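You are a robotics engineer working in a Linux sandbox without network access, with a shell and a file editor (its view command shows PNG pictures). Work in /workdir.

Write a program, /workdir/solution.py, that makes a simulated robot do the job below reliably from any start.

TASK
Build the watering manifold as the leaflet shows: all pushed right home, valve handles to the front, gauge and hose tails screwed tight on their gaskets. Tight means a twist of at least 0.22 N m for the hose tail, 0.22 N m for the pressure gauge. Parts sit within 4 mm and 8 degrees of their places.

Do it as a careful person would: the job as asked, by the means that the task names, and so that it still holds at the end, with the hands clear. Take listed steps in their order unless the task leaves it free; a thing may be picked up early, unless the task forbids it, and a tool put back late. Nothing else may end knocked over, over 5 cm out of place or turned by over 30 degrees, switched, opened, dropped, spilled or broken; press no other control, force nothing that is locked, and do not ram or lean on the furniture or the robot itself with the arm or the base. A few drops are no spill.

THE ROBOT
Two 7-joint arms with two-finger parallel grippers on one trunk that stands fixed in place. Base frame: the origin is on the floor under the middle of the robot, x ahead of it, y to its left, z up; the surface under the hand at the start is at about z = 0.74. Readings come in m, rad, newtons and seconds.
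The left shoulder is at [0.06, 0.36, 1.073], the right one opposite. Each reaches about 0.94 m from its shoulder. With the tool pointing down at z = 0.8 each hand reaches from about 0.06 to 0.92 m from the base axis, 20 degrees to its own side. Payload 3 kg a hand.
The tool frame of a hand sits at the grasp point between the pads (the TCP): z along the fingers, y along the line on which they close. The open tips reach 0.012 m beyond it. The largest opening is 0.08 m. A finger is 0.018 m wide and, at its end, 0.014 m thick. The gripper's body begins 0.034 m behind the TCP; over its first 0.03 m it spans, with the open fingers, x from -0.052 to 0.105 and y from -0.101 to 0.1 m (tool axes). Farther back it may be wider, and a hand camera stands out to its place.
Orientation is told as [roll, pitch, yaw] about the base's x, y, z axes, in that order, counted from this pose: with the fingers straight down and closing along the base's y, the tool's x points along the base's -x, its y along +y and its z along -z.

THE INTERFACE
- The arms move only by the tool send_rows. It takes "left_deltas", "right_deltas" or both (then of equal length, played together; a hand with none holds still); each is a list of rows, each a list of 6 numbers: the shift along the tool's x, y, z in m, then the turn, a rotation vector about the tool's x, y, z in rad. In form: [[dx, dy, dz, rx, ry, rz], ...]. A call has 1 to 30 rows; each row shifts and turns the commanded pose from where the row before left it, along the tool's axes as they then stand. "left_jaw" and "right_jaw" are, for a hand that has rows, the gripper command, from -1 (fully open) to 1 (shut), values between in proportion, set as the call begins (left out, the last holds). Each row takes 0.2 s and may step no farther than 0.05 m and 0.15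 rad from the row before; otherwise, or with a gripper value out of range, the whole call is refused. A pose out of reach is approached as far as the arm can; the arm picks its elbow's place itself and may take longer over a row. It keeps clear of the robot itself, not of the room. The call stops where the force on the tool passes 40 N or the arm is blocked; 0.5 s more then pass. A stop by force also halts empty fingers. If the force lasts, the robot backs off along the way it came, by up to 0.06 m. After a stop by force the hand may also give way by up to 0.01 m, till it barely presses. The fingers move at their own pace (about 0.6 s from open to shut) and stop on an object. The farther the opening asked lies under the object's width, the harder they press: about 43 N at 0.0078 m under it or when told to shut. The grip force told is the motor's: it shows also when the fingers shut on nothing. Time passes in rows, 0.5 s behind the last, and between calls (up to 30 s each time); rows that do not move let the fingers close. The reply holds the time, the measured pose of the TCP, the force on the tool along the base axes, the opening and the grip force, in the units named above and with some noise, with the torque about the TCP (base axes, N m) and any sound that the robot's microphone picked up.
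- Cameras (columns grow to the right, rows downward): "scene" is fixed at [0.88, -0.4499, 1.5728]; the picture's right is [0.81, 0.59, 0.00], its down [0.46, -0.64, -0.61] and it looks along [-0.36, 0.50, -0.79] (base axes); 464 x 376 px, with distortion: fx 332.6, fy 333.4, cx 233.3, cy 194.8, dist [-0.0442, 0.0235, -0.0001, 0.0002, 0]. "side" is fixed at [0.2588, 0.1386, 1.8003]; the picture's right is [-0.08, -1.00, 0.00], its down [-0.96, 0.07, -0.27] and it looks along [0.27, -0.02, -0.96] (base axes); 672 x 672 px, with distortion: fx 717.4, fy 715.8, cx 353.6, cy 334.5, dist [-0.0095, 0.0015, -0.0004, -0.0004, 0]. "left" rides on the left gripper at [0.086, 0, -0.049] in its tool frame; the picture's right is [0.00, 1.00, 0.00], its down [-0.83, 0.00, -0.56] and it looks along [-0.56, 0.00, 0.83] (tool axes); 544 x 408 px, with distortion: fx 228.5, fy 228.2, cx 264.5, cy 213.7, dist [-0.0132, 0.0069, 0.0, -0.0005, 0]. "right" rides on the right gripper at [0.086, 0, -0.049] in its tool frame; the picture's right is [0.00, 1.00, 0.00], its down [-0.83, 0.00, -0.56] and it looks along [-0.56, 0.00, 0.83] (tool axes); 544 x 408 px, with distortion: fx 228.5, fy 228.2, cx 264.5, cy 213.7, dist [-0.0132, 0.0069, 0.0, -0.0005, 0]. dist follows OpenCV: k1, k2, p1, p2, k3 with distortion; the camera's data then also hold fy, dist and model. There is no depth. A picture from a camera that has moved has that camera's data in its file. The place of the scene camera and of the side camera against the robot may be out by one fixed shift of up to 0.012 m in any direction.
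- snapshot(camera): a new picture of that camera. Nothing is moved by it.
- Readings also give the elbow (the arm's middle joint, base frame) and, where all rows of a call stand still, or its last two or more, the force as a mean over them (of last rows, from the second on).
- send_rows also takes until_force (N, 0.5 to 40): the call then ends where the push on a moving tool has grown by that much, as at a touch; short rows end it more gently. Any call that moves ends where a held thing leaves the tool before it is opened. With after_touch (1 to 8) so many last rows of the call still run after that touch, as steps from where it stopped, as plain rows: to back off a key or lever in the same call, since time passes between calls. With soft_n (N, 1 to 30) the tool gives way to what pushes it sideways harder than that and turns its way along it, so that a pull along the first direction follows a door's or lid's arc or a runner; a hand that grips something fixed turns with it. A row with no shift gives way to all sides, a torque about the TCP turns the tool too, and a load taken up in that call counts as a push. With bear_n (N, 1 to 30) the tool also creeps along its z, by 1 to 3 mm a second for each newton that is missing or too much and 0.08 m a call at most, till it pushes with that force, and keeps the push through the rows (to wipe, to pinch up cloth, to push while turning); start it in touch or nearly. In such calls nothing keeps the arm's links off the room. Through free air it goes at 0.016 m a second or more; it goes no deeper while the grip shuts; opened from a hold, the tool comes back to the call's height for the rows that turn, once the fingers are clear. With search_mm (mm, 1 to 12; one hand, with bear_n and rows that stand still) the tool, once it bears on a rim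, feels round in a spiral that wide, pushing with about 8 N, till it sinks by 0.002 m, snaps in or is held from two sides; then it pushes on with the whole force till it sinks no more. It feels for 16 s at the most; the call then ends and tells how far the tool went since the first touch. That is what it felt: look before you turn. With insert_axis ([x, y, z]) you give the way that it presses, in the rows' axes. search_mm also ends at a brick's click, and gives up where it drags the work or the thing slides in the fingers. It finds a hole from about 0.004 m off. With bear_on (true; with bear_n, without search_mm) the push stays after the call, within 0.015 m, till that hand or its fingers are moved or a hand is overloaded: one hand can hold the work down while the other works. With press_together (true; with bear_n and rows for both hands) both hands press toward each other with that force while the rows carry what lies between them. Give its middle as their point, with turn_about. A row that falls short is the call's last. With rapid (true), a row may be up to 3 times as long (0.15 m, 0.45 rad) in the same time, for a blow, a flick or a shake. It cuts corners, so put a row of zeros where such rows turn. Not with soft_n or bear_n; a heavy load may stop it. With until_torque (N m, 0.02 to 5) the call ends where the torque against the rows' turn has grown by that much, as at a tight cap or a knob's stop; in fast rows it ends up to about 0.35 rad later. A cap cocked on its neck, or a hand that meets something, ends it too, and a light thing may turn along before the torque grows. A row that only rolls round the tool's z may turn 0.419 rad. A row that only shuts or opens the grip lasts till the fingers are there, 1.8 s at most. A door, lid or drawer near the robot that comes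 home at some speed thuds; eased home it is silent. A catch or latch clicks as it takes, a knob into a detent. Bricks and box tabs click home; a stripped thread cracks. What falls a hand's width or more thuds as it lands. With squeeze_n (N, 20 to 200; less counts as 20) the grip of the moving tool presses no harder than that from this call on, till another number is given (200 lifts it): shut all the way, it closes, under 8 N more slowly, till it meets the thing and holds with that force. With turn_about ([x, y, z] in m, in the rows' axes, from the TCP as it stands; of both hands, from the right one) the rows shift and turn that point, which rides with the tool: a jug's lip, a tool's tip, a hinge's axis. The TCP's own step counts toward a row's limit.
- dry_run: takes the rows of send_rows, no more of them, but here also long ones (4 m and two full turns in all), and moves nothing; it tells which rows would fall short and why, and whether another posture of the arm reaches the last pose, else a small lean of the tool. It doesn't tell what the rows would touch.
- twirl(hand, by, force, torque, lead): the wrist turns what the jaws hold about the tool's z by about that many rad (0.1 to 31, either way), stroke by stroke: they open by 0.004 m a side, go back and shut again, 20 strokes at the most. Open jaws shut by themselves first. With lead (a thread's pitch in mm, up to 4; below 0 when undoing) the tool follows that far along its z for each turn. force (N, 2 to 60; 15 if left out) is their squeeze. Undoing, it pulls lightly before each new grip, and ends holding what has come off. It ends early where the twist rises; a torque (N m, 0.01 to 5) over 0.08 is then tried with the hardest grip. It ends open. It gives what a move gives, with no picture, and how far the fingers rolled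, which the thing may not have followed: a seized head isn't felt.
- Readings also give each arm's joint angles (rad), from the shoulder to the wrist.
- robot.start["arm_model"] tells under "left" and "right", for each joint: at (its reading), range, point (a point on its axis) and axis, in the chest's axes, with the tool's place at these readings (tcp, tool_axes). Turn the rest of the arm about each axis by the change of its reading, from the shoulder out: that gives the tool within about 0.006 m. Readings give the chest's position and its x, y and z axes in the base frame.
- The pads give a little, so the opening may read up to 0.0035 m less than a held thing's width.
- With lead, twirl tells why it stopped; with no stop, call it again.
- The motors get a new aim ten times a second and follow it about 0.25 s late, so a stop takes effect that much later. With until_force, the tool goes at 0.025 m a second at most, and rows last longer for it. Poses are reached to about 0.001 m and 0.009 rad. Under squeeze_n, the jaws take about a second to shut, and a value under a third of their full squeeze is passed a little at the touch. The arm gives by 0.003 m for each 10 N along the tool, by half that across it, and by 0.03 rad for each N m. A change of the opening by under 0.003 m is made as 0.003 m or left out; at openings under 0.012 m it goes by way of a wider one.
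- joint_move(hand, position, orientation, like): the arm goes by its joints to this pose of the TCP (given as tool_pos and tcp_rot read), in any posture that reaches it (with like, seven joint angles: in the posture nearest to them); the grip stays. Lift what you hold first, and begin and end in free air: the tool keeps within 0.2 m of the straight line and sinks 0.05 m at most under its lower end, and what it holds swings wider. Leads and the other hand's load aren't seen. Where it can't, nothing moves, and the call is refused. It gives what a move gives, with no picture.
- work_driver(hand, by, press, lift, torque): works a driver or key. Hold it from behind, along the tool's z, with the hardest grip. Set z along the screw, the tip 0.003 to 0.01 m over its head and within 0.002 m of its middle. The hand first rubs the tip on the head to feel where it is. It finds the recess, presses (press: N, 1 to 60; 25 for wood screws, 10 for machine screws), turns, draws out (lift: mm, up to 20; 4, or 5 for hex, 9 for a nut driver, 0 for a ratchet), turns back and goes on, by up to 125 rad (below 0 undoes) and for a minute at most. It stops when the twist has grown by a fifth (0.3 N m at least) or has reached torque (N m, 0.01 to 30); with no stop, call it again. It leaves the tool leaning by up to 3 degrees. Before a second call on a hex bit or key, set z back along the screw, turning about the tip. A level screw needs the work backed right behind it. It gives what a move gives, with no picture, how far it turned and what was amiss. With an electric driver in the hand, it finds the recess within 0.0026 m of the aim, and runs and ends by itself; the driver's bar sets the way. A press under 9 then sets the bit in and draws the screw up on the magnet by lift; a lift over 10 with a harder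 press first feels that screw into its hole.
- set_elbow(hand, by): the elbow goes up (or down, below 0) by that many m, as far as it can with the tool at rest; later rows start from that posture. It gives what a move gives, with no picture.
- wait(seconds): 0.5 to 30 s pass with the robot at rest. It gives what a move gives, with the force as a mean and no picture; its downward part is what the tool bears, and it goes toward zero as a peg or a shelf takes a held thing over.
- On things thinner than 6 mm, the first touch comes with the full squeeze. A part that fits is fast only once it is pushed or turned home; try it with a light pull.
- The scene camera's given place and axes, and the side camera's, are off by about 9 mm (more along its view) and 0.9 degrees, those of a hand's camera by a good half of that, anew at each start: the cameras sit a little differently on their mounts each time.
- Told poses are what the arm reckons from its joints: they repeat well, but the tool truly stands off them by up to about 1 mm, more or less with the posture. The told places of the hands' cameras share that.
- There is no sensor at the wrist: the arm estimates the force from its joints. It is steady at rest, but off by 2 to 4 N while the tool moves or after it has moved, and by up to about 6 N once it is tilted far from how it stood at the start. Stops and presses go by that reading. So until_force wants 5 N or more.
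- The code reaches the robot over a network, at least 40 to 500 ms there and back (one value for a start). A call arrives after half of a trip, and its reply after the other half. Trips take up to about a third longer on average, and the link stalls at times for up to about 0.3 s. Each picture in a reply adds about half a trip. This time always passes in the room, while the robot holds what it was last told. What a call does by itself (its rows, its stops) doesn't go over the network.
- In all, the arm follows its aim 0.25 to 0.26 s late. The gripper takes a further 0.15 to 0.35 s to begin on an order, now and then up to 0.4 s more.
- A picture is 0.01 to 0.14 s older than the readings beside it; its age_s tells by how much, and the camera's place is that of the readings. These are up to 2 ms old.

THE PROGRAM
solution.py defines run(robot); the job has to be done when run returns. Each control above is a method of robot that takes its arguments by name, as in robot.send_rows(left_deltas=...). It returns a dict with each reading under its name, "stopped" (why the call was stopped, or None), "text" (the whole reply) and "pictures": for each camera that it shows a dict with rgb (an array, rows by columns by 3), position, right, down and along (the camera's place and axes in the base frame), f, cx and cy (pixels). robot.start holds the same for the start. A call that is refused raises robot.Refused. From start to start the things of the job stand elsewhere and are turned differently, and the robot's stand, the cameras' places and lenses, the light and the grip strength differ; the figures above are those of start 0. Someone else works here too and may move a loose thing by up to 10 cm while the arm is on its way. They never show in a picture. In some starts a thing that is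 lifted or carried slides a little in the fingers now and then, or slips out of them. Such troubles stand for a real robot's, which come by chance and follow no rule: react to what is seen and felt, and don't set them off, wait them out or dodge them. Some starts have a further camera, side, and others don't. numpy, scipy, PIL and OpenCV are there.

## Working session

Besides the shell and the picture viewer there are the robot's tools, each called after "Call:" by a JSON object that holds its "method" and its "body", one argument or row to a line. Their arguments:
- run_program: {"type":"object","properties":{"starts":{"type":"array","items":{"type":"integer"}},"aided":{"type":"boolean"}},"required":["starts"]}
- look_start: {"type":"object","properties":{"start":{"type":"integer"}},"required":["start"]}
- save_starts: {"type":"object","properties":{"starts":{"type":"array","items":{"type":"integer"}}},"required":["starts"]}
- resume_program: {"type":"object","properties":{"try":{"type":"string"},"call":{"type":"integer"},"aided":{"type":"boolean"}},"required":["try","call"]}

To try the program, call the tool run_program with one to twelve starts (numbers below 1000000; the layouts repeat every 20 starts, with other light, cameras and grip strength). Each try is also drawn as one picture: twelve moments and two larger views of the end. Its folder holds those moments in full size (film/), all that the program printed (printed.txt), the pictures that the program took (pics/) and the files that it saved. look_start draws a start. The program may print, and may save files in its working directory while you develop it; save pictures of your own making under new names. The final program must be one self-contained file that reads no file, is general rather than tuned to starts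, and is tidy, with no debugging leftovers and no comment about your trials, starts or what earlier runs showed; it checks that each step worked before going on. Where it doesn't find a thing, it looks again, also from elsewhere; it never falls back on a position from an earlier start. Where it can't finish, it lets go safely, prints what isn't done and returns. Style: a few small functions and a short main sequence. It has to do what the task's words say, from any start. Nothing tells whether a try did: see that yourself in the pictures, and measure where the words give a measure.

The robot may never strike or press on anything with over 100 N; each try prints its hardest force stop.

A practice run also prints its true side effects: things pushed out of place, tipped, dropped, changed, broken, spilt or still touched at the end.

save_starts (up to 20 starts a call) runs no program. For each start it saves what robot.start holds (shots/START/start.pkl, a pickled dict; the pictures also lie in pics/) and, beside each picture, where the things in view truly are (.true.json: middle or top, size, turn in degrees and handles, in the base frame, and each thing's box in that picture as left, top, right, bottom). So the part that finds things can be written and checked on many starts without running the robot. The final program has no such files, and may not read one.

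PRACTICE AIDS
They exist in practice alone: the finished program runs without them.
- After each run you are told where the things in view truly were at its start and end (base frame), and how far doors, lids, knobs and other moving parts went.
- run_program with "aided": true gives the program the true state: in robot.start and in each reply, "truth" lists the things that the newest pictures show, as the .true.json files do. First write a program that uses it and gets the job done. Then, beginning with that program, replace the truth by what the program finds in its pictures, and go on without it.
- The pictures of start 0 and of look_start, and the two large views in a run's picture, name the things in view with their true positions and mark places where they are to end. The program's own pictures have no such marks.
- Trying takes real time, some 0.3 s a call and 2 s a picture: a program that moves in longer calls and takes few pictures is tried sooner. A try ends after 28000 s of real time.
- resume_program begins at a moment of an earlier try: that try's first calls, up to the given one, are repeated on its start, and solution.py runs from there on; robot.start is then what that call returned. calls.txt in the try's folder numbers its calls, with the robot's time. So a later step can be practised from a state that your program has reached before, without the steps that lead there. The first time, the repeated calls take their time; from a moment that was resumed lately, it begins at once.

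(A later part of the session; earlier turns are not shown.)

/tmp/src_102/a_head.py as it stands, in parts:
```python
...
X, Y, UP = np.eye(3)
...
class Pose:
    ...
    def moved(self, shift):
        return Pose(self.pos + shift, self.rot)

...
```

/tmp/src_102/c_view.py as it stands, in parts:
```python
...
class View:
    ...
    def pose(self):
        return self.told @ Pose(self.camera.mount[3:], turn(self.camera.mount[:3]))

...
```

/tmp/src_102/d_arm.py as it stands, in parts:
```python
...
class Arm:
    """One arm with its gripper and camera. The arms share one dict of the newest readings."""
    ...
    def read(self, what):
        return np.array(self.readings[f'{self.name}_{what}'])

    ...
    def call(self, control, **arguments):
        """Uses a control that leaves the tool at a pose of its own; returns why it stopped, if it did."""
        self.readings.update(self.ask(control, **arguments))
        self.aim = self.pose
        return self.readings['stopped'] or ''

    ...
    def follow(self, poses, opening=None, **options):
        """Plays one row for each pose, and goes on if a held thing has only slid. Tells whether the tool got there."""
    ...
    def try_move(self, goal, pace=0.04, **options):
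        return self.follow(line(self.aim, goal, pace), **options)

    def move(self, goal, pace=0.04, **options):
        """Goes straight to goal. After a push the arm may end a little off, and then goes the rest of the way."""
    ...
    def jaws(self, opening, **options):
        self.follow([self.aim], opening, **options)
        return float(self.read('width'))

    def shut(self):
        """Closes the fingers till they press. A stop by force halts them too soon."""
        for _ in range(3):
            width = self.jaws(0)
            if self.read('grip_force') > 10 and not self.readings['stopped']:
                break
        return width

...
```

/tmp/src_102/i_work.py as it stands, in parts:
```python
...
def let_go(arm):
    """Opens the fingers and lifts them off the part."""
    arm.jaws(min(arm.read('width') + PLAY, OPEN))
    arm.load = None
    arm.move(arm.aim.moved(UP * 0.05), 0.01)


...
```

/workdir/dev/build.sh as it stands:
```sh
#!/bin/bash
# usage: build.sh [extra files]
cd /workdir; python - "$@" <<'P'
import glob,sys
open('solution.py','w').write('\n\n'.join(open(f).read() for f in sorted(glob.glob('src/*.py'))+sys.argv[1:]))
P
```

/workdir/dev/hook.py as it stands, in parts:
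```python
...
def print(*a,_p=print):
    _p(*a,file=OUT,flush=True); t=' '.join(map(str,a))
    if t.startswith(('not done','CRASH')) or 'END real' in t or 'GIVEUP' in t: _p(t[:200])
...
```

```bash
cd /workdir; sed -n 60,100p runs/102_start68/calls.txt | tr '\n' ';'; ls runs/102_start68/pics/*.png | sed -n 20,32p
```

```text
60 142.9 s send_rows;61 143.8 s send_rows;62 144.0 s snapshot;63 145.1 s send_rows;64 147.8 s send_rows;65 149.6 s send_rows;66 149.8 s snapshot;67 151.7 s send_rows;68 153.4 s send_rows;69 158.9 s send_rows;70 160.4 s send_rows;71 160.6 s snapshot;72 167.1 s send_rows;73 169.2 s send_rows;74 172.8 s send_rows;75 174.5 s send_rows;76 176.4 s send_rows;77 176.6 s snapshot;78 178.5 s send_rows;79 183.0 s send_rows;80 187.9 s send_rows;81 188.1 s snapshot;82 189.3 s send_rows;83 192.0 s send_rows;84 193.1 s send_rows;85 193.3 s snapshot;86 195.2 s send_rows;87 196.3 s send_rows;88 198.6 s send_rows;89 199.5 s send_rows;90 199.7 s snapshot;91 203.0 s send_rows;92 203.9 s send_rows;93 206.2 s send_rows;94 208.7 s send_rows;95 209.9 s send_rows;96 211.8 s send_rows;97 212.0 s snapshot;98 214.5 s send_rows;99 214.7 s snapshot;100 215.9 s send_rows;runs/102_start68/pics/045_left.png
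runs/102_start68/pics/048_left.png
runs/102_start68/pics/050_left.png
runs/102_start68/pics/053_left.png
runs/102_start68/pics/055_left.png
runs/102_start68/pics/058_left.png
runs/102_start68/pics/062_left.png
runs/102_start68/pics/079_right.png
runs/102_start68/pics/084_right.png
runs/102_start68/pics/090_right.png
runs/102_start68/pics/097_right.png
runs/102_start68/pics/102_left.png
runs/102_start68/pics/107_left.png
```

```bash
cd /workdir; python - <<'P'
import cv2,numpy as np
I=[cv2.resize(cv2.imread(f'runs/102_start68/pics/{n}_right.png'),None,fx=1.2,fy=1.2) for n in ('084','090','097')]
cv2.imwrite('v/a.png',np.hstack(I))
P
```

```text
(no output)
```

Call:
{"method": "resume_program", "body": {
  "try": "102_start68",
  "call": 74,
  "aided": true
}}

```text
start 68: the program ran to its end; ended at 173 s after 1 calls; force stops 0; side effects: mf end is still touched; picture: runs/104_start68/film.png
truly, at the start (base frame, m): white riser middle [0.395, 0.488, 0.775], turned 111.0 degrees; red outlet valve middle [0.581, 0.393, 0.778], turned -91.0 degrees; black gasket middle [0.394, 0.26, 0.761], turned -86.0 degrees; white riser middle [0.27, 0.3, 0.775], turned 148.0 degrees; blue outlet valve middle [0.576, 0.477, 0.778], turned -126.0 degrees; black gasket middle [0.399, 0.196, 0.761], turned -86.0 degrees; white riser middle [0.583, 0.053, 0.775], turned 68.0 degrees; yellow outlet valve middle [0.385, 0.386, 0.778], turned -112.0 degrees; black gasket middle [0.404, 0.131, 0.761], turned -86.0 degrees; white riser middle [0.615, 0.206, 0.775], turned 164.0 degrees; threaded adaptor middle [0.426, -0.014, 0.765], turned -126.0 degrees; black gasket middle [0.409, 0.066, 0.761], turned -86.0 degrees; grey stop end middle [0.36, -0.141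, 0.754], turned -18.0 degrees; hose tail middle [0.27, 0.156, 0.761], turned -77.0 degrees; hose tail middle [0.322, 0.045, 0.754], turned 81.0 degrees; hose tail middle [0.298, -0.043, 0.754], turned -73.0 degrees
truly, at the end (base frame, m): white riser middle [0.395, 0.488, 0.775], turned 111.0 degrees; red outlet valve middle [0.581, 0.393, 0.778], turned -91.0 degrees; black gasket middle [0.394, 0.26, 0.761], turned -86.0 degrees; white riser middle [0.27, 0.3, 0.775], turned 148.0 degrees; blue outlet valve middle [0.576, 0.477, 0.778], turned -126.0 degrees; black gasket middle [0.399, 0.196, 0.761], turned -86.0 degrees; white riser middle [0.583, 0.053, 0.775], turned 68.0 degrees; yellow outlet valve middle [0.385, 0.386, 0.778], turned -112.0 degrees; black gasket middle [0.404, 0.131, 0.761], turned -86.0 degrees; white riser middle [0.615, 0.206, 0.775], turned 164.0 degrees; threaded adaptor middle [0.426, -0.014, 0.765], turned -126.0 degrees; black gasket middle [0.409, 0.066, 0.761], turned -86.0 degrees; grey stop end middle [0.518, -0.063, 0.776], turned -76.0 degrees; hose tail middle [0.27, 0.156, 0.761], turned -77.0 degrees; hose tail middle [0.322, 0.045, 0.754], turned 81.0 degrees; hose tail middle [0.298, -0.043, 0.754], turned -73.0 degrees
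t: 172.8
left_tool_pos: [0.3288, 0.5596, 1.0804]
left_tcp_rot: [0.0, 0.002, -0.002]
left_wrist_force: [-0.3, 0.8, 2.4]
left_torque: [-0.19, -0.12, -0.06]
left_width: 0.0646
left_grip_force: 0.0
left_joint angles: [-0.351, -0.712, -0.258, 2.677, -0.185, 1.168, -0.476]
left_elbow: [-0.084, 0.3299, 1.364]
right_tool_pos: [0.5184, -0.0581, 0.777]
right_tcp_rot: [0.0, -0.608, 1.566]
right_wrist_force: [2.0, 2.4, 2.1]
right_torque: [-0.37, -0.06, 0.19]
right_width: 0.032
right_grip_force: 26.8
right_joint angles: [0.056, 0.6, 0.496, 2.217, 1.204, 0.29, -2.279]
right_elbow: [0.2959, -0.3072, 1.2929]
right joints allow a turn about the tool's z of: [4.363, -3.142]
chest position: [0.0003, -0.0001, 1.073]
chest axes: [[1.0, 0.0, 0.0], [0.0, 1.0, 0.0001], [0.0, -0.0001, 1.0]]
stopped in row 13 (right hand): the force on the tool changed by as much as was asked; the commanded pose now lies on the row's line, as far along as the tool got
[{'name': 'grey stop end', 'centre': [0.518, -0.063, 0.776], 'size': [0.032, 0.032, 0.028], 'yaw': -74.0, 'tilt': 90, 'foot_top_z': [0.76, 0.792]}]
```

View /workdir/v/a.png

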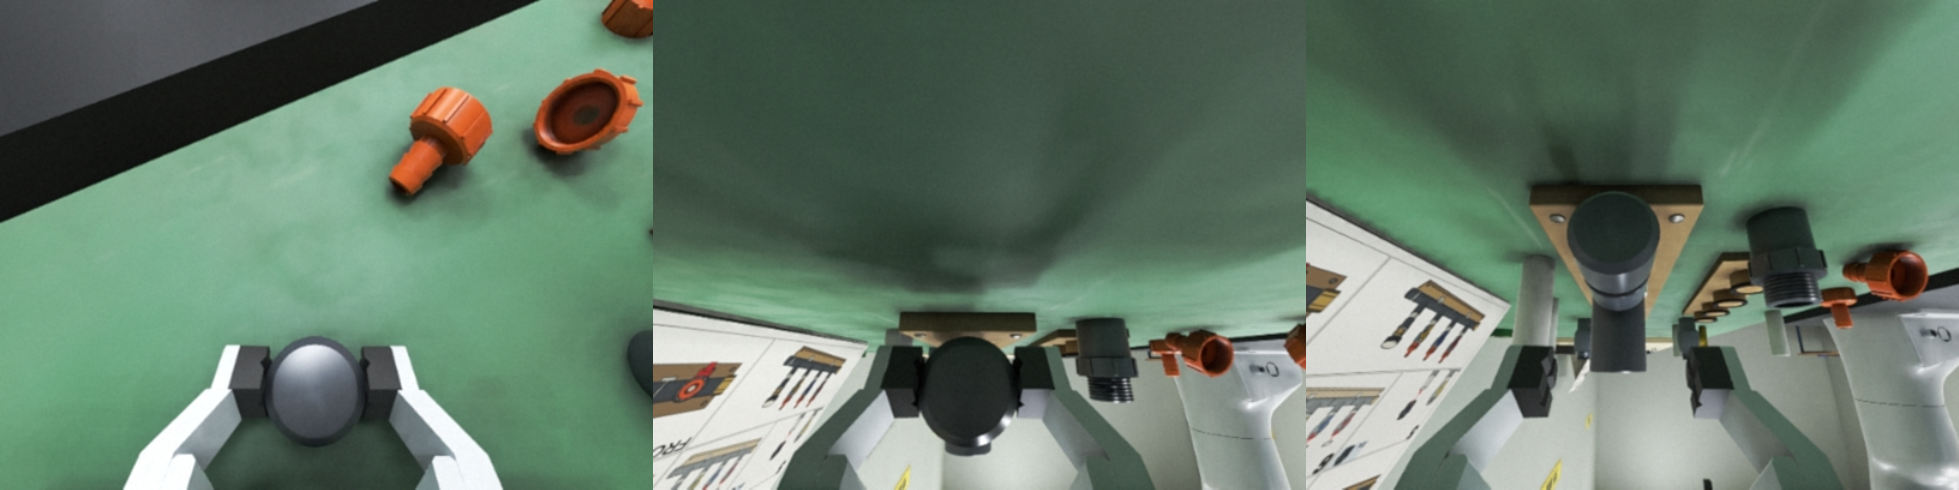

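```bash
cd /workdir; cat > /tmp/exp4.py <<'P'
def run(robot):
    arm = Arm(robot, 'right', dict(robot.start))
    print(robot.start['text'][-300:])
    base = arm.pose
    for k in range(0, 20):
        p = base.moved(Y * 0.002 * k)
        arm.follow([p])
        r = robot.snapshot(camera='right')
        print(k, arm.pose.pos.round(4), arm.read('wrist_force'), arm.read('width'), arm.read('grip_force'), arm.readings['stopped'], [t['centre'] for t in r.get('truth') or [] if 'stop' in t['name']])
        if arm.readings['stopped'] and 'left the tool' not in arm.readings['stopped']: break
P
dev/build.sh /tmp/exp4.py; grep -n "def hand_boxes" -A14 src/*.py; grep -n "def sighting" -A22 src/*.py; grep -n "def misplacement" -A14 src/*.py; grep -n "def check_grip" -A20 src/*.py;  grep -n "def in_hand" -A22 src/*.py; grep -n "def look_at_stem" -A20 src/*.py
```

```text
src/c_view.py:3:def hand_boxes(opening):
src/c_view.py-4-    """The hand as boxes in the tool frame, the fingers first."""
src/c_view.py-5-    boxes = []
src/c_view.py-6-    for side in (-1, 1):
src/c_view.py-7-        for thick, back, front in ((0.015, -0.009, 0.012), (0.026, -0.034, -0.009)):
src/c_view.py-8-            near, far = sorted(side * (opening / 2 + np.array([0, thick])))
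src/c_view.py-9-            boxes.append([(-0.0095, near, back), (0.0095, far, front)])
src/c_view.py-10-    return np.array(boxes + [[(-0.022, -0.101, -0.1), (0.022, 0.101, -0.034)],
src/c_view.py-11-                             [(-0.034, -0.101, -0.15), (0.034, 0.101, -0.06)],
src/c_view.py-12-                             [(-0.052, -0.017, -0.08), (-0.02, 0.017, -0.044)],
src/c_view.py-13-                             [(0.02, -0.016, -0.1), (0.11, 0.016, -0.047)],
src/c_view.py-14-                             [(-0.046, -0.046, -0.26), (0.046, 0.046, -0.1)]])
src/c_view.py-15-
src/c_view.py-16-
src/c_view.py-17-def corners(boxes):
src/h_look.py:122:def sighting(name, home, views):
src/h_look.py-123-    """Such a part as the views show it on its stem, however far on and however turned; None if it is not there."""
src/h_look.py-124-    yaws = deg(np.arange(0, 360, 20)) if 'valve' in name else [0]
src/h_look.py-125-    seated = Thing(name, home, mounted=True)
src/h_look.py-126-    outs = np.arange(0, kind(seated).depth + 0.002, 0.004)
src/h_look.py-127-    guesses = [replace(seated, pose=home @ frame(z=out, yaw=yaw)) for out in outs for yaw in yaws]
src/h_look.py-128-    guesses = sorted(guesses, key=lambda guess: -likeness(guess, views))[:4] + [seated]
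src/h_look.py-129-    spread = np.r_[0.001 + 0.002 * np.abs(home.axis), 0.03, 0.03, 0.15]
src/h_look.py-130-    ratings = [(refine(guess, views, NEAR, spread), likeness(guess, views)) for guess in guesses]
src/h_look.py-131-    best = np.argmax(np.sum(ratings, axis=1))
src/h_look.py-132-    return guesses[best] if np.prod(ratings[best]) > 0.1 else None
src/h_look.py-133-
src/h_look.py-134-
src/h_look.py-135-def look_at_stem(bench, name, home, stem):
src/h_look.py-136-    """Looks from two sides whether such a part has stayed on its stem. Returns it, or None."""
src/h_look.py-137-    arm = bench.arms[int(home.pos[1] < 0)]
src/h_look.py-138-    bench.parts.append(Thing(name, home, mounted=True))
src/h_look.py-139-    views = look_from(bench, arm, [[aimed(home.pos + UP * 0.02, yaw * less, 0.15, distance)
src/h_look.py-140-                                    for distance in (0.2, 0.23, 0.27) for less in (1, 0.6)] for yaw in (-0.7, 0.7)])
src/h_look.py-141-    return sighting(name, home, views)
src/h_look.py-142-
src/h_look.py-143-
src/h_look.py-144-def misplacement(stem, home, view):
src/h_look.py:144:def misplacement(stem, home, view):
src/h_look.py-145-    """How far sideways from home the mouth of the stem is: a good half of what the one view shows."""
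src/h_look.py-146-    seen, mouth = replace(stem), home @ (UP * 0.01)
src/h_look.py-147-    lean = 0.03 * stem.fitted
src/h_look.py-148-    if refine(seen, [view], NEAR, (0.0015, 0.0015, 0.0005, lean, lean, 5 * lean)) < 0.35:
src/h_look.py-149-        return np.zeros(3)
src/h_look.py-150-    shift = seen.pose @ (stem.pose.inverse() @ mouth) - mouth
src/h_look.py-151-    return 0.6 * (shift - home.axis * (shift @ home.axis))
src/h_look.py-152-
src/h_look.py-153-
src/h_look.py-154-def slid(grip, values):
src/h_look.py-155-    """The grip after the thing has shifted along the tool's axes and tipped between the pads."""
src/h_look.py-156-    return grip @ frame(*values[:3], pitch=values[3]).inverse()
src/h_look.py-157-
src/h_look.py-158-
src/h_look.py:165:def check_grip(view, plan):
src/h_look.py-166-    """Corrects the grip if the view shows that the thing has slid since it was taken."""
src/h_look.py-167-    then, now = [unit(-UP @ tool.rot * [1, 0, 1]) for tool in (plan.thing.pose @ plan.grip, view.tool)]
src/h_look.py-168-    downs = [now] if now @ then > 0.9 else [then, unit(then + now), now]
src/h_look.py-169-    _, kept = in_hand(view, plan, plan.seeming, (0.0003, 0.0003, 0.0003, 0.005))
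src/h_look.py-170-    slides, pitches = np.arange(0, kind(plan.thing).slide, 0.003), np.arange(-3, 4) * 0.08
src/h_look.py-171-    fits = [in_hand(view, plan, plan.seeming + np.r_[down * slide, pitch], (0.0003, 0.0003, 0.001, 0.03))
src/h_look.py-172-            for down, slide, pitch in itertools.product(downs, slides, pitches)]
src/h_look.py-173-    values, met = max(fits, key=lambda fit: fit[1])
src/h_look.py-174-    if met > kept + 0.15 and (kept < 0.2 or plan.thing.name != 'stop end'):  # the cap shows little more than a circle
src/h_look.py-175-        plan.grip = slid(plan.grip, values - plan.seeming)
src/h_look.py-176-
src/h_look.py-177-
src/h_look.py-178-def gasket_slide(view, plan):
src/h_look.py-179-    """How far the view shows the held gasket below its place between the pads."""
src/h_look.py-180-    rings = {slide: Thing('gasket', view.tool @ frame(z=slide) @ plan.grip.inverse())
src/h_look.py-181-             for slide in np.arange(-2, 16) / 1000}
src/h_look.py-182-    slide = max(rings, key=lambda slide: likeness(rings[slide], [view]))
src/h_look.py-183-    return slide if likeness(rings[slide], [view]) > 0.45 else np.inf
src/h_look.py:159:def in_hand(view, plan, values, spread):
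src/h_look.py-160-    """Fits the held thing to a view. Returns how it has slid, and the share of its contours that was met."""
src/h_look.py-161-    return fit_edges([view], [plan.thing.shape], lambda values: [view.tool @ slid(plan.grip, values).inverse()],
src/h_look.py-162-                     values, np.array(spread))
src/h_look.py-163-
src/h_look.py-164-
src/h_look.py-165-def check_grip(view, plan):
src/h_look.py-166-    """Corrects the grip if the view shows that the thing has slid since it was taken."""
src/h_look.py-167-    then, now = [unit(-UP @ tool.rot * [1, 0, 1]) for tool in (plan.thing.pose @ plan.grip, view.tool)]
src/h_look.py-168-    downs = [now] if now @ then > 0.9 else [then, unit(then + now), now]
src/h_look.py-169-    _, kept = in_hand(view, plan, plan.seeming, (0.0003, 0.0003, 0.0003, 0.005))
src/h_look.py-170-    slides, pitches = np.arange(0, kind(plan.thing).slide, 0.003), np.arange(-3, 4) * 0.08
src/h_look.py-171-    fits = [in_hand(view, plan, plan.seeming + np.r_[down * slide, pitch], (0.0003, 0.0003, 0.001, 0.03))
src/h_look.py-172-            for down, slide, pitch in itertools.product(downs, slides, pitches)]
src/h_look.py-173-    values, met = max(fits, key=lambda fit: fit[1])
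src/h_look.py-174-    if met > kept + 0.15 and (kept < 0.2 or plan.thing.name != 'stop end'):  # the cap shows little more than a circle
src/h_look.py-175-        plan.grip = slid(plan.grip, values - plan.seeming)
src/h_look.py-176-
src/h_look.py-177-
src/h_look.py-178-def gasket_slide(view, plan):
src/h_look.py-179-    """How far the view shows the held gasket below its place between the pads."""
src/h_look.py-180-    rings = {slide: Thing('gasket', view.tool @ frame(z=slide) @ plan.grip.inverse())
src/h_look.py-181-             for slide in np.arange(-2, 16) / 1000}
src/h_look.py:135:def look_at_stem(bench, name, home, stem):
src/h_look.py-136-    """Looks from two sides whether such a part has stayed on its stem. Returns it, or None."""
src/h_look.py-137-    arm = bench.arms[int(home.pos[1] < 0)]
src/h_look.py-138-    bench.parts.append(Thing(name, home, mounted=True))
src/h_look.py-139-    views = look_from(bench, arm, [[aimed(home.pos + UP * 0.02, yaw * less, 0.15, distance)
src/h_look.py-140-                                    for distance in (0.2, 0.23, 0.27) for less in (1, 0.6)] for yaw in (-0.7, 0.7)])
src/h_look.py-141-    return sighting(name, home, views)
src/h_look.py-142-
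src/h_look.py-143-
src/h_look.py-144-def misplacement(stem, home, view):
src/h_look.py-145-    """How far sideways from home the mouth of the stem is: a good half of what the one view shows."""
src/h_look.py-146-    seen, mouth = replace(stem), home @ (UP * 0.01)
src/h_look.py-147-    lean = 0.03 * stem.fitted
src/h_look.py-148-    if refine(seen, [view], NEAR, (0.0015, 0.0015, 0.0005, lean, lean, 5 * lean)) < 0.35:
src/h_look.py-149-        return np.zeros(3)
src/h_look.py-150-    shift = seen.pose @ (stem.pose.inverse() @ mouth) - mouth
src/h_look.py-151-    return 0.6 * (shift - home.axis * (shift @ home.axis))
src/h_look.py-152-
src/h_look.py-153-
src/h_look.py-154-def slid(grip, values):
src/h_look.py-155-    """The grip after the thing has shifted along the tool's axes and tipped between the pads."""
```

Call:
{"method": "resume_program", "body": {
  "try": "102_start68",
  "call": 73,
  "aided": true
}}

```text
start 68: the program ran to its end; ended at 193 s after 40 calls; force stops 0; side effects: mf end is still touched; picture: runs/105_start68/film.png
truly, at the start (base frame, m): white riser middle [0.395, 0.488, 0.775], turned 111.0 degrees; red outlet valve middle [0.581, 0.393, 0.778], turned -91.0 degrees; black gasket middle [0.394, 0.26, 0.761], turned -86.0 degrees; white riser middle [0.27, 0.3, 0.775], turned 148.0 degrees; blue outlet valve middle [0.576, 0.477, 0.778], turned -126.0 degrees; black gasket middle [0.399, 0.196, 0.761], turned -86.0 degrees; white riser middle [0.583, 0.053, 0.775], turned 68.0 degrees; yellow outlet valve middle [0.385, 0.386, 0.778], turned -112.0 degrees; black gasket middle [0.404, 0.131, 0.761], turned -86.0 degrees; white riser middle [0.615, 0.206, 0.775], turned 164.0 degrees; threaded adaptor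 middle [0.426, -0.014, 0.765], turned -126.0 degrees; black gasket middle [0.409, 0.066, 0.761], turned -86.0 degrees; grey stop end middle [0.36, -0.141, 0.754], turned -18.0 degrees; hose tail middle [0.27, 0.156, 0.761], turned -77.0 degrees; hose tail middle [0.322, 0.045, 0.754], turned 81.0 degrees; hose tail middle [0.298, -0.043, 0.754], turned -73.0 degrees
truly, at the end (base frame, m): white riser middle [0.395, 0.488, 0.775], turned 111.0 degrees; red outlet valve middle [0.581, 0.393, 0.778], turned -91.0 degrees; black gasket middle [0.394, 0.26, 0.761], turned -86.0 degrees; white riser middle [0.27, 0.3, 0.775], turned 148.0 degrees; blue outlet valve middle [0.576, 0.477, 0.778], turned -126.0 degrees; black gasket middle [0.399, 0.196, 0.761], turned -86.0 degrees; white riser middle [0.583, 0.053, 0.775], turned 68.0 degrees; yellow outlet valve middle [0.385, 0.386, 0.778], turned -112.0 degrees; black gasket middle [0.404, 0.131, 0.761], turned -86.0 degrees; white riser middle [0.615, 0.206, 0.775], turned 164.0 degrees; threaded adaptor middle [0.426, -0.014, 0.765], turned -126.0 degrees; black gasket middle [0.409, 0.066, 0.761], turned -86.0 degrees; grey stop end middle [0.518, -0.058, 0.776], turned -87.0 degrees; hose tail middle [0.27, 0.156, 0.761], turned -77.0 degrees; hose tail middle [0.322, 0.045, 0.754], turned 81.0 degrees; hose tail middle [0.298, -0.043, 0.754], turned -73.0 degrees
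e tool's z of: [4.363, -3.142]
chest position: [0.0004, 0.0, 1.073]
chest axes: [[1.0, 0.0, -0.0001], [0.0, 1.0, 0.0], [0.0001, 0.0, 1.0]]
stopped in row 6 (right hand): the force on the tool changed by as much as was asked; the commanded pose now lies on the row's line, as far along as the tool got
0 [ 0.5184 -0.0699  0.7768] [3.1 0.  1. ] 0.0322 27.3 None [[0.518, -0.062, 0.776]]
1 [ 0.5184 -0.0695  0.7767] [ 3.2 -2.4  0.5] 0.0322 27.0 None [[0.518, -0.062, 0.776]]
2 [ 0.5186 -0.0666  0.7766] [ 2.6 -0.8 -0.2] 0.0322 27.2 None [[0.518, -0.059, 0.776]]
3 [ 0.5189 -0.066   0.7766] [ 1.9 -5.9  0.4] 0.0322 26.6 None [[0.518, -0.058, 0.776]]
4 [ 0.5189 -0.066   0.7767] [  1.5 -12.1  -0.2] 0.0324 26.9 None [[0.518, -0.058, 0.776]]
5 [ 0.5183 -0.0649  0.7764] [  0.1 -21.2   1.2] 0.0324 26.8 None [[0.518, -0.058, 0.776]]
6 [ 0.5184 -0.0531  0.7776] [  3.2 -11.   -0.1] 0.032 27.2 None [[0.518, -0.058, 0.776]]
7 [ 0.5183 -0.0531  0.7773] [ 3.6 -8.1  1.7] 0.032 26.7 None [[0.518, -0.058, 0.776]]
8 [ 0.5184 -0.0532  0.7773] [ 2.7 -9.3  1.7] 0.032 27.2 None [[0.518, -0.058, 0.776]]
9 [ 0.5184 -0.0532  0.7773] [  2.6 -12.1   2.1] 0.032 26.7 None [[0.518, -0.058, 0.776]]
10 [ 0.5184 -0.0531  0.7772] [  0.5 -17.    2.4] 0.032 26.5 None [[0.518, -0.058, 0.776]]
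11 [ 0.5184 -0.0531  0.7772] [ -2.5 -24.9   5.9] 0.032 27.0 None [[0.518, -0.058, 0.776]]
12 [ 0.5188 -0.0447  0.777 ] [ -1.9 -20.3   5.2] 0.0322 27.1 None [[0.518, -0.058, 0.776]]
13 [ 0.5187 -0.044   0.7767] [ -1.8 -21.7   7.4] 0.0322 27.3 None [[0.518, -0.058, 0.776]]
14 [ 0.5189 -0.0426  0.7766] [  0.3 -21.1   3.2] 0.0322 27.4 None [[0.518, -0.058, 0.776]]
15 [ 0.5186 -0.0409  0.7764] [  3.  -21.3   0.9] 0.0322 27.1 None [[0.518, -0.058, 0.776]]
16 [ 0.5189 -0.04    0.7763] [ -1.  -28.    5.3] 0.0322 27.4 None [[0.518, -0.058, 0.776]]
17 [ 0.5188 -0.0389  0.7767] [ -0.4 -31.8   4.2] 0.0322 26.5 None [[0.518, -0.058, 0.776]]
18 [ 0.5189 -0.0354  0.7764] [  2.3 -32.6   1.7] 0.0322 27.0 None [[0.518, -0.058, 0.776]]
19 [ 0.5189 -0.0354  0.7764] [ -1.1 -37.8   3.2] 0.0322 27.1 None [[0.518, -0.058, 0.776]]
```

```bash
cd /workdir; cat > /tmp/exp4.py <<'P'
def run(robot):
    arm = Arm(robot, 'right', dict(robot.start))
    def say(tag):
        r = robot.snapshot(camera='right')
        print(tag, arm.readings['t'], arm.pose.pos.round(4), arm.read('wrist_force'), arm.read('width'), arm.readings['stopped'], [t['centre'] for t in r.get('truth') or [] if 'stop' in t['name']], arm.readings['text'].split('chest axes')[-1][60:])
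    say('begin')
    for k in range(2):
        arm.follow([arm.aim] * 8, bear_n=12, insert_axis=(Y @ arm.aim.rot).tolist())
        say('bear')
    arm.call('wait', seconds=1); say('wait')
    base = arm.pose
    for k in range(1, 7):
        arm.follow([base.moved(-Y * 0.001 * k)] * 3)
        say(f'pull {k}')
    arm.follow([arm.aim] * 12, bear_n=12, insert_axis=(Y @ arm.aim.rot).tolist())
    say('bear')
    let_go(arm)
    say('let go')
P
dev/build.sh /tmp/exp4.py
```

```text
(no output)
```

Call:
{"method": "resume_program", "body": {
  "try": "102_start68",
  "call": 74,
  "aided": true
}}

```text
start 68: the program ran to its end; ended at 198 s after 25 calls; force stops 0; side effects: none; picture: runs/106_start68/film.png
truly, at the start (base frame, m): white riser middle [0.395, 0.488, 0.775], turned 111.0 degrees; red outlet valve middle [0.581, 0.393, 0.778], turned -91.0 degrees; black gasket middle [0.394, 0.26, 0.761], turned -86.0 degrees; white riser middle [0.27, 0.3, 0.775], turned 148.0 degrees; blue outlet valve middle [0.576, 0.477, 0.778], turned -126.0 degrees; black gasket middle [0.399, 0.196, 0.761], turned -86.0 degrees; white riser middle [0.583, 0.053, 0.775], turned 68.0 degrees; yellow outlet valve middle [0.385, 0.386, 0.778], turned -112.0 degrees; black gasket middle [0.404, 0.131, 0.761], turned -86.0 degrees; white riser middle [0.615, 0.206, 0.775], turned 164.0 degrees; threaded adaptor middle [0.426, -0.014, 0.765], turned -126.0 degrees; black gasket middle [0.409, 0.066, 0.761], turned -86.0 degrees; grey stop end middle [0.36, -0.141, 0.754], turned -18.0 degrees; hose tail middle [0.27, 0.156, 0.761], turned -77.0 degrees; hose tail middle [0.322, 0.045, 0.754], turned 81.0 degrees; hose tail middle [0.298, -0.043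, 0.754], turned -73.0 degrees
truly, at the end (base frame, m): white riser middle [0.395, 0.488, 0.775], turned 111.0 degrees; red outlet valve middle [0.581, 0.393, 0.778], turned -91.0 degrees; black gasket middle [0.394, 0.26, 0.761], turned -86.0 degrees; white riser middle [0.27, 0.3, 0.775], turned 148.0 degrees; blue outlet valve middle [0.576, 0.477, 0.778], turned -126.0 degrees; black gasket middle [0.399, 0.196, 0.761], turned -86.0 degrees; white riser middle [0.583, 0.053, 0.775], turned 68.0 degrees; yellow outlet valve middle [0.385, 0.386, 0.778], turned -112.0 degrees; black gasket middle [0.404, 0.131, 0.761], turned -86.0 degrees; white riser middle [0.615, 0.206, 0.775], turned 164.0 degrees; threaded adaptor middle [0.426, -0.014, 0.765], turned -126.0 degrees; black gasket middle [0.409, 0.066, 0.761], turned -86.0 degrees; grey stop end middle [0.518, -0.058, 0.776], turned -105.0 degrees; hose tail middle [0.27, 0.156, 0.761], turned -77.0 degrees; hose tail middle [0.322, 0.045, 0.754], turned 81.0 degrees; hose tail middle [0.298, -0.043, 0.754], turned -73.0 degrees
begin 172.8 [ 0.5184 -0.0581  0.777 ] [2.  2.4 2.1] 0.032 stopped in row 13 (right hand): the force on the tool changed by as much as was asked; the commanded pose now lies on the row's line, as far along as the tool got [[0.518, -0.063, 0.776]] 
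stopped in row 13 (right hand): the force on the tool changed by as much as was asked; the commanded pose now lies on the row's line, as far along as the tool got
bear 175.4 [ 0.5186 -0.0534  0.7768] [  0.7 -13.3   2.1] 0.032 None [[0.518, -0.058, 0.776]] 
bear 178.0 [ 0.5186 -0.0534  0.7768] [  0.6 -13.5   2. ] 0.032 None [[0.518, -0.058, 0.776]] 
wait 179.9 [ 0.5186 -0.0534  0.7768] [  0.7 -13.4   1.8] 0.032 None [[0.518, -0.058, 0.776]] 
pull 1 181.5 [ 0.5186 -0.0534  0.7768] [  0.7 -10.1   1.9] 0.032 None [[0.518, -0.058, 0.776]] 
pull 2 183.1 [ 0.5185 -0.0534  0.7769] [ 3.1 -7.5 -0.8] 0.032 None [[0.518, -0.058, 0.776]] , 1.0]]
pull 3 184.7 [ 0.5185 -0.0534  0.7769] [ 3.  -1.9  1.3] 0.032 None [[0.518, -0.058, 0.776]] , 1.0]]
pull 4 186.3 [ 0.5185 -0.0537  0.7769] [5.  2.1 1.1] 0.032 None [[0.518, -0.059, 0.776]] 
pull 5 187.9 [ 0.5186 -0.0573  0.7768] [3.7 1.7 2.3] 0.032 None [[0.518, -0.062, 0.776]] 
pull 6 189.5 [ 0.5187 -0.0583  0.777 ] [5.6 2.8 2.3] 0.032 None [[0.518, -0.063, 0.776]] 
bear 192.9 [ 0.5186 -0.0532  0.7766] [  0.6 -12.6   4.1] 0.032 None [[0.518, -0.058, 0.776]] 
let go 197.7 [ 0.5182 -0.0528  0.8268] [-0.2  0.5  0.1] 0.0481 None [[0.518, -0.058, 0.776]]
```

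```bash
cd /workdir; cat > /tmp/exp4.py <<'P'
def run(robot):
    arm = Arm(robot, 'right', dict(robot.start))
    def say(tag):
        r = robot.snapshot(camera='right')
        print(tag, arm.readings['t'], arm.pose.pos.round(4), arm.read('wrist_force'), arm.read('width'), arm.readings['stopped'], [t['centre'] for t in r.get('truth') or [] if 'stop' in t['name']], [l for l in arm.readings['text'].split('\n') if 'sound' in l or 'click' in l])
    say('begin')
    for F in (10, 18, 24, 30):
        arm.follow([arm.aim] * 12, bear_n=F, insert_axis=(Y @ arm.aim.rot).tolist())
        say(f'bear {F}')
        arm.aim = arm.pose
        for k in range(1, 12):
            arm.call('send_rows', right_deltas=[np.r_[-Y @ arm.aim.rot * 0.0015, 0, 0, 0].tolist(), [0] * 6, [0] * 6])
            say(f'   pull {k}')
            if arm.read('wrist_force')[1] > 9 or arm.pose.pos[1] < base - 0.003 if k > 1 else False: break
            if k == 1: base = arm.pose.pos[1]
P
dev/build.sh /tmp/exp4.py; grep -ln "pull" dev/*.py | head
```

```text
(no output)
```

Call:
{"method": "resume_program", "body": {
  "try": "102_start68",
  "call": 73,
  "aided": true
}}

```text
start 68: the program ran to its end; ended at 225 s after 63 calls; force stops 1, the hardest at 40 N; side effects: mf end is still touched; picture: runs/107_start68/film.png
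truly, at the start (base frame, m): white riser middle [0.395, 0.488, 0.775], turned 111.0 degrees; red outlet valve middle [0.581, 0.393, 0.778], turned -91.0 degrees; black gasket middle [0.394, 0.26, 0.761], turned -86.0 degrees; white riser middle [0.27, 0.3, 0.775], turned 148.0 degrees; blue outlet valve middle [0.576, 0.477, 0.778], turned -126.0 degrees; black gasket middle [0.399, 0.196, 0.761], turned -86.0 degrees; white riser middle [0.583, 0.053, 0.775], turned 68.0 degrees; yellow outlet valve middle [0.385, 0.386, 0.778], turned -112.0 degrees; black gasket middle [0.404, 0.131, 0.761], turned -86.0 degrees; white riser middle [0.615, 0.206, 0.775], turned 164.0 degrees; threaded adaptor middle [0.426, -0.014, 0.765], turned -126.0 degrees; black gasket middle [0.409, 0.066, 0.761], turned -86.0 degrees; grey stop end middle [0.36, -0.141, 0.754], turned -18.0 degrees; hose tail middle [0.27, 0.156, 0.761], turned -77.0 degrees; hose tail middle [0.322, 0.045, 0.754], turned 81.0 degrees; hose tail middle [0.298, -0.043, 0.754], turned -73.0 degrees
truly, at the end (base frame, m): white riser middle [0.395, 0.488, 0.775], turned 111.0 degrees; red outlet valve middle [0.581, 0.393, 0.778], turned -91.0 degrees; black gasket middle [0.394, 0.26, 0.761], turned -86.0 degrees; white riser middle [0.27, 0.3, 0.775], turned 148.0 degrees; blue outlet valve middle [0.576, 0.477, 0.778], turned -126.0 degrees; black gasket middle [0.399, 0.196, 0.761], turned -86.0 degrees; white riser middle [0.583, 0.053, 0.775], turned 68.0 degrees; yellow outlet valve middle [0.385, 0.386, 0.778], turned -112.0 degrees; black gasket middle [0.404, 0.131, 0.761], turned -86.0 degrees; white riser middle [0.615, 0.206, 0.775], turned 164.0 degrees; threaded adaptor middle [0.426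, -0.014, 0.765], turned -126.0 degrees; black gasket middle [0.409, 0.066, 0.761], turned -86.0 degrees; grey stop end middle [0.518, -0.065, 0.776], turned -158.0 degrees; hose tail middle [0.27, 0.156, 0.761], turned -77.0 degrees; hose tail middle [0.322, 0.045, 0.754], turned 81.0 degrees; hose tail middle [0.298, -0.043, 0.754], turned -73.0 degrees
 -0.0659  0.7767] [ -0.9 -18.1   1.3] 0.0324 None [[0.518, -0.058, 0.776]] []
   pull 1 187.2 [ 0.5187 -0.0658  0.7768] [  1.2 -13.2   1.1] 0.0322 None [[0.518, -0.058, 0.776]] []
   pull 2 188.7 [ 0.5186 -0.0658  0.7768] [  1.1 -10.4   1.1] 0.0322 None [[0.518, -0.058, 0.776]] []
   pull 3 190.3 [ 0.5186 -0.0658  0.7768] [ 1.9 -7.4  0.8] 0.0322 None [[0.518, -0.058, 0.776]] []
   pull 4 191.9 [ 0.5186 -0.0658  0.7768] [ 1.8 -4.8  1. ] 0.0322 None [[0.518, -0.058, 0.776]] []
   pull 5 193.5 [ 0.5186 -0.0658  0.7768] [3.8 0.  0.2] 0.0322 None [[0.518, -0.058, 0.776]] []
   pull 6 195.1 [ 0.5187 -0.0661  0.7769] [ 6.4  2.3 -2.4] 0.0322 None [[0.518, -0.059, 0.776]] []
   pull 7 196.7 [ 0.5185 -0.0676  0.7766] [ 5.1  1.9 -0.7] 0.0322 None [[0.518, -0.06, 0.776]] []
   pull 8 198.3 [ 0.5187 -0.0689  0.7767] [ 6.3  1.9 -2.9] 0.0322 None [[0.518, -0.061, 0.776]] []
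bear 24 201.7 [ 0.5184 -0.0557  0.7774] [ -0.4 -18.6   3. ] 0.032 None [[0.518, -0.058, 0.776]] []
   pull 1 203.4 [ 0.5185 -0.0557  0.7772] [ -0.4 -16.6   1.9] 0.032 None [[0.518, -0.058, 0.776]] []
   pull 2 205.0 [ 0.5185 -0.0557  0.7772] [  1.5 -14.3   1.4] 0.032 None [[0.518, -0.058, 0.776]] []
   pull 3 206.6 [ 0.5184 -0.0557  0.7772] [  1.6 -11.4   1.4] 0.032 None [[0.518, -0.058, 0.776]] []
   pull 4 208.2 [ 0.5184 -0.0557  0.7773] [ 1.9 -8.4  1.4] 0.032 None [[0.518, -0.058, 0.776]] []
   pull 5 209.8 [ 0.5184 -0.0557  0.7773] [ 1.9 -5.6  1.4] 0.032 None [[0.518, -0.058, 0.776]] []
   pull 6 211.4 [ 0.5184 -0.0557  0.7773] [ 4.  -0.5  0.7] 0.032 None [[0.518, -0.058, 0.776]] []
   pull 7 213.0 [ 0.5184 -0.0557  0.7773] [6.1 1.7 0.1] 0.032 None [[0.518, -0.058, 0.776]] []
   pull 8 214.6 [ 0.5184 -0.0563  0.7776] [6.2 3.1 0.3] 0.032 None [[0.518, -0.059, 0.776]] []
   pull 9 216.2 [ 0.5187 -0.059   0.7775] [ 4.6  1.9 -0.2] 0.032 None [[0.518, -0.062, 0.776]] []
bear 30 218.1 [ 0.5187 -0.0519  0.778 ] [-0.4 -0.1 -1. ] 0.032 stopped in row 5 (right hand): the force on the tool passed its limit at 40 N (the readings are from after the stop); the commanded pose is now the measured one [[0.518, -0.058, 0.776]] []
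   pull 1 219.7 [ 0.5187 -0.0519  0.778 ] [-0.7  3.9 -0.3] 0.032 None [[0.518, -0.058, 0.776]] []
   pull 2 221.3 [ 0.5187 -0.052   0.778 ] [ 1.3  6.  -0.8] 0.032 None [[0.518, -0.059, 0.776]] []
   pull 3 222.9 [ 0.5187 -0.0524  0.778 ] [ 1.2  8.8 -0.8] 0.032 None [[0.518, -0.059, 0.776]] []
   pull 4 224.5 [ 0.5188 -0.053   0.7781] [ 1.2 11.1 -0.6] 0.032 None [[0.518, -0.064, 0.776]] []
```

```bash
cd /workdir; cat > /tmp/exp5.py <<'P'
def pull_test(arm, way, tag, limit=9):
    def say(t):
        print(tag, t, arm.pose.pos.round(4), round(float(arm.read('wrist_force') @ way), 1), arm.read('width'), arm.read('grip_force'), (arm.readings['stopped'] or '')[:60], [l for l in arm.readings['text'].split('\n') if 'sound' in l or 'click' in l])
    say('begin')
    base, F = arm.pose.pos @ way, []
    for k in range(1, 14):
        arm.call('send_rows', **{arm.name + '_deltas': [np.r_[way @ arm.aim.rot * 0.0012, 0, 0, 0].tolist(), [0] * 6, [0] * 6]})
        F.append((round(float(arm.read('wrist_force') @ way), 1), round(float(arm.pose.pos @ way - base) * 1000, 1)))
        if F[-1][0] < -limit or F[-1][1] > 3: break
    print(tag, 'force, rise', F)
P
cat > /tmp/exp4.py <<'P'
def run(robot):
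    arm = Arm(robot, 'left', dict(robot.start))
    pull_test(arm, UP, 'riser', 30)
    print([t['centre'] for t in robot.snapshot(camera='left').get('truth') or [] if 'riser' in t['name']])
P
dev/build.sh /tmp/exp5.py /tmp/exp4.py
```

```text
(no output)
```

Call:
{"method": "resume_program", "body": {
  "try": "102_start68",
  "call": 94,
  "aided": true
}}

```text
start 68: the program ran to its end; ended at 213 s after 4 calls; force stops 0; side effects: mf pipe is still touched; picture: runs/108_start68/film.png
truly, at the start (base frame, m): white riser middle [0.395, 0.488, 0.775], turned 111.0 degrees; red outlet valve middle [0.581, 0.393, 0.778], turned -91.0 degrees; black gasket middle [0.394, 0.26, 0.761], turned -86.0 degrees; white riser middle [0.27, 0.3, 0.775], turned 148.0 degrees; blue outlet valve middle [0.576, 0.477, 0.778], turned -126.0 degrees; black gasket middle [0.399, 0.196, 0.761], turned -86.0 degrees; white riser middle [0.583, 0.053, 0.775], turned 68.0 degrees; yellow outlet valve middle [0.385, 0.386, 0.778], turned -112.0 degrees; black gasket middle [0.404, 0.131, 0.761], turned -86.0 degrees; white riser middle [0.615, 0.206, 0.775], turned 164.0 degrees; threaded adaptor middle [0.426, -0.014, 0.765], turned -126.0 degrees; black gasket middle [0.409, 0.066, 0.761], turned -86.0 degrees; grey stop end middle [0.36, -0.141, 0.754], turned -18.0 degrees; hose tail middle [0.27, 0.156, 0.761], turned -77.0 degrees; hose tail middle [0.322, 0.045, 0.754], turned 81.0 degrees; hose tail middle [0.298, -0.043, 0.754], turned -73.0 degrees
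truly, at the end (base frame, m): white riser middle [0.395, 0.488, 0.775], turned 111.0 degrees; red outlet valve middle [0.581, 0.393, 0.778], turned -91.0 degrees; black gasket middle [0.394, 0.26, 0.761], turned -86.0 degrees; white riser middle [0.27, 0.3, 0.775], turned 148.0 degrees; blue outlet valve middle [0.576, 0.477, 0.778], turned -126.0 degrees; black gasket middle [0.399, 0.196, 0.761], turned -86.0 degrees; white riser middle [0.518, 0.292, 0.833], turned 83.0 degrees; yellow outlet valve middle [0.385, 0.386, 0.778], turned -112.0 degrees; black gasket middle [0.404, 0.131, 0.761], turned -86.0 degrees; white riser middle [0.615, 0.206, 0.775], turned 164.0 degrees; threaded adaptor middle [0.426, -0.014, 0.765], turned -126.0 degrees; black gasket middle [0.409, 0.066, 0.761], turned -86.0 degrees; grey stop end middle [0.518, -0.062, 0.776], turned -91.0 degrees; hose tail middle [0.27, 0.156, 0.761], turned -77.0 degrees; hose tail middle [0.322, 0.045, 0.754], turned 81.0 degrees; hose tail middle [0.298, -0.043, 0.754], turned -73.0 degrees
riser begin [0.5172 0.2928 0.8527] 0.5 0.0258 26.9 stopped in row 9 (left hand): the force on the tool changed  []
riser force, rise [(-0.2, 1.5), (-0.7, 2.3), (-0.2, 3.1)]
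[[0.395, 0.488, 0.775], [0.27, 0.3, 0.775], [0.518, 0.292, 0.833], [0.615, 0.206, 0.775]]
```

```bash
cd /workdir; cat > /tmp/exp4.py <<'P'
def run(robot):
    arm = Arm(robot, 'left', dict(robot.start))
    def say(tag):
        print(tag, arm.pose.pos.round(4), arm.read('wrist_force'), (arm.readings['stopped'] or '')[:70], [(t['centre'], t['foot_top_z']) for t in robot.snapshot(camera='left').get('truth') or [] if 'riser' in t['name'] and t['centre'][2] > 0.8], [l for l in arm.readings['text'].split('\n') if 'sound' in l or 'click' in l or 'heard' in l])
    grip = arm.pose
    say('begin')
    for F in (30, 39):
        let_go(arm); arm.jaws(0)
        arm.move(grip.moved(UP * 0.028))
        if F == 30:
            arm.follow([arm.aim] * 20, bear_n=30)
        else:
            arm.try_move(grip.moved(UP * 0.005), 0.002)
        say(f'pressed {F}')
        arm.move(grip.moved(UP * 0.05)); arm.jaws(0.042); arm.move(grip); arm.shut()
        pull_test(arm, UP, 'riser', 20)
        say('pulled')
P
dev/build.sh /tmp/exp5.py /tmp/exp4.py; grep -rn -i "latch\|fast\b" --include=*.py --include=*.md --include=*.txt . 2>/dev/null | grep -v "^./runs" | head
```

```text
(no output)
```

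Call:
{"method": "resume_program", "body": {
  "try": "102_start68",
  "call": 94,
  "aided": true
}}

```text
start 68: the program ran to its end; ended at 248 s after 30 calls; force stops 1, the hardest at 44 N; side effects: mf pipe is still touched; picture: runs/109_start68/film.png
truly, at the start (base frame, m): white riser middle [0.395, 0.488, 0.775], turned 111.0 degrees; red outlet valve middle [0.581, 0.393, 0.778], turned -91.0 degrees; black gasket middle [0.394, 0.26, 0.761], turned -86.0 degrees; white riser middle [0.27, 0.3, 0.775], turned 148.0 degrees; blue outlet valve middle [0.576, 0.477, 0.778], turned -126.0 degrees; black gasket middle [0.399, 0.196, 0.761], turned -86.0 degrees; white riser middle [0.583, 0.053, 0.775], turned 68.0 degrees; yellow outlet valve middle [0.385, 0.386, 0.778], turned -112.0 degrees; black gasket middle [0.404, 0.131, 0.761], turned -86.0 degrees; white riser middle [0.615, 0.206, 0.775], turned 164.0 degrees; threaded adaptor middle [0.426, -0.014, 0.765], turned -126.0 degrees; black gasket middle [0.409, 0.066, 0.761], turned -86.0 degrees; grey stop end middle [0.36, -0.141, 0.754], turned -18.0 degrees; hose tail middle [0.27, 0.156, 0.761], turned -77.0 degrees; hose tail middle [0.322, 0.045, 0.754], turned 81.0 degrees; hose tail middle [0.298, -0.043, 0.754], turned -73.0 degrees
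truly, at the end (base frame, m): white riser middle [0.395, 0.488, 0.775], turned 111.0 degrees; red outlet valve middle [0.581, 0.393, 0.778], turned -91.0 degrees; black gasket middle [0.394, 0.26, 0.761], turned -86.0 degrees; white riser middle [0.27, 0.3, 0.775], turned 148.0 degrees; blue outlet valve middle [0.576, 0.477, 0.778], turned -126.0 degrees; black gasket middle [0.399, 0.196, 0.761], turned -86.0 degrees; white riser middle [0.518, 0.293, 0.833], turned 83.0 degrees; yellow outlet valve middle [0.385, 0.386, 0.778], turned -112.0 degrees; black gasket middle [0.404, 0.131, 0.761], turned -86.0 degrees; white riser middle [0.615, 0.206, 0.775], turned 164.0 degrees; threaded adaptor middle [0.426, -0.014, 0.765], turned -126.0 degrees; black gasket middle [0.409, 0.066, 0.761], turned -86.0 degrees; grey stop end middle [0.518, -0.062, 0.776], turned -91.0 degrees; hose tail middle [0.27, 0.156, 0.761], turned -77.0 degrees; hose tail middle [0.322, 0.045, 0.754], turned 81.0 degrees; hose tail middle [0.298, -0.043, 0.754], turned -73.0 degrees
begin [0.5172 0.2928 0.8527] [-2.1  0.4  0.5] stopped in row 9 (left hand): the force on the tool changed by as much [([0.518, 0.292, 0.83], [0.795, 0.865])] []
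pressed 30 [0.5182 0.2923 0.8769] [-7.8  1.7 29.1]  [([0.518, 0.292, 0.83], [0.795, 0.865])] []
riser begin [0.5171 0.2926 0.8528] 1.7 0.0258 26.9  []
riser force, rise [(0.9, 1.0), (0.9, 2.5), (0.5, 3.6)]
pulled [0.5171 0.2926 0.8564] [-0.8  0.6  0.5]  [([0.518, 0.292, 0.833], [0.798, 0.868])] []
pressed 39 [0.5197 0.2933 0.8773] [-1.   1.4  6.2] stopped in row 12 (left hand): the force on the tool passed its limit  [([0.518, 0.292, 0.83], [0.795, 0.865])] []
riser begin [0.5167 0.2932 0.8522] 2.0 0.0258 27.0  []
riser force, rise [(0.4, 0.9), (-0.3, 2.4), (-0.2, 3.4)]
pulled [0.5169 0.293  0.8556] [-0.4 -1.2 -0.2]  [([0.518, 0.293, 0.833], [0.798, 0.868])] []
```

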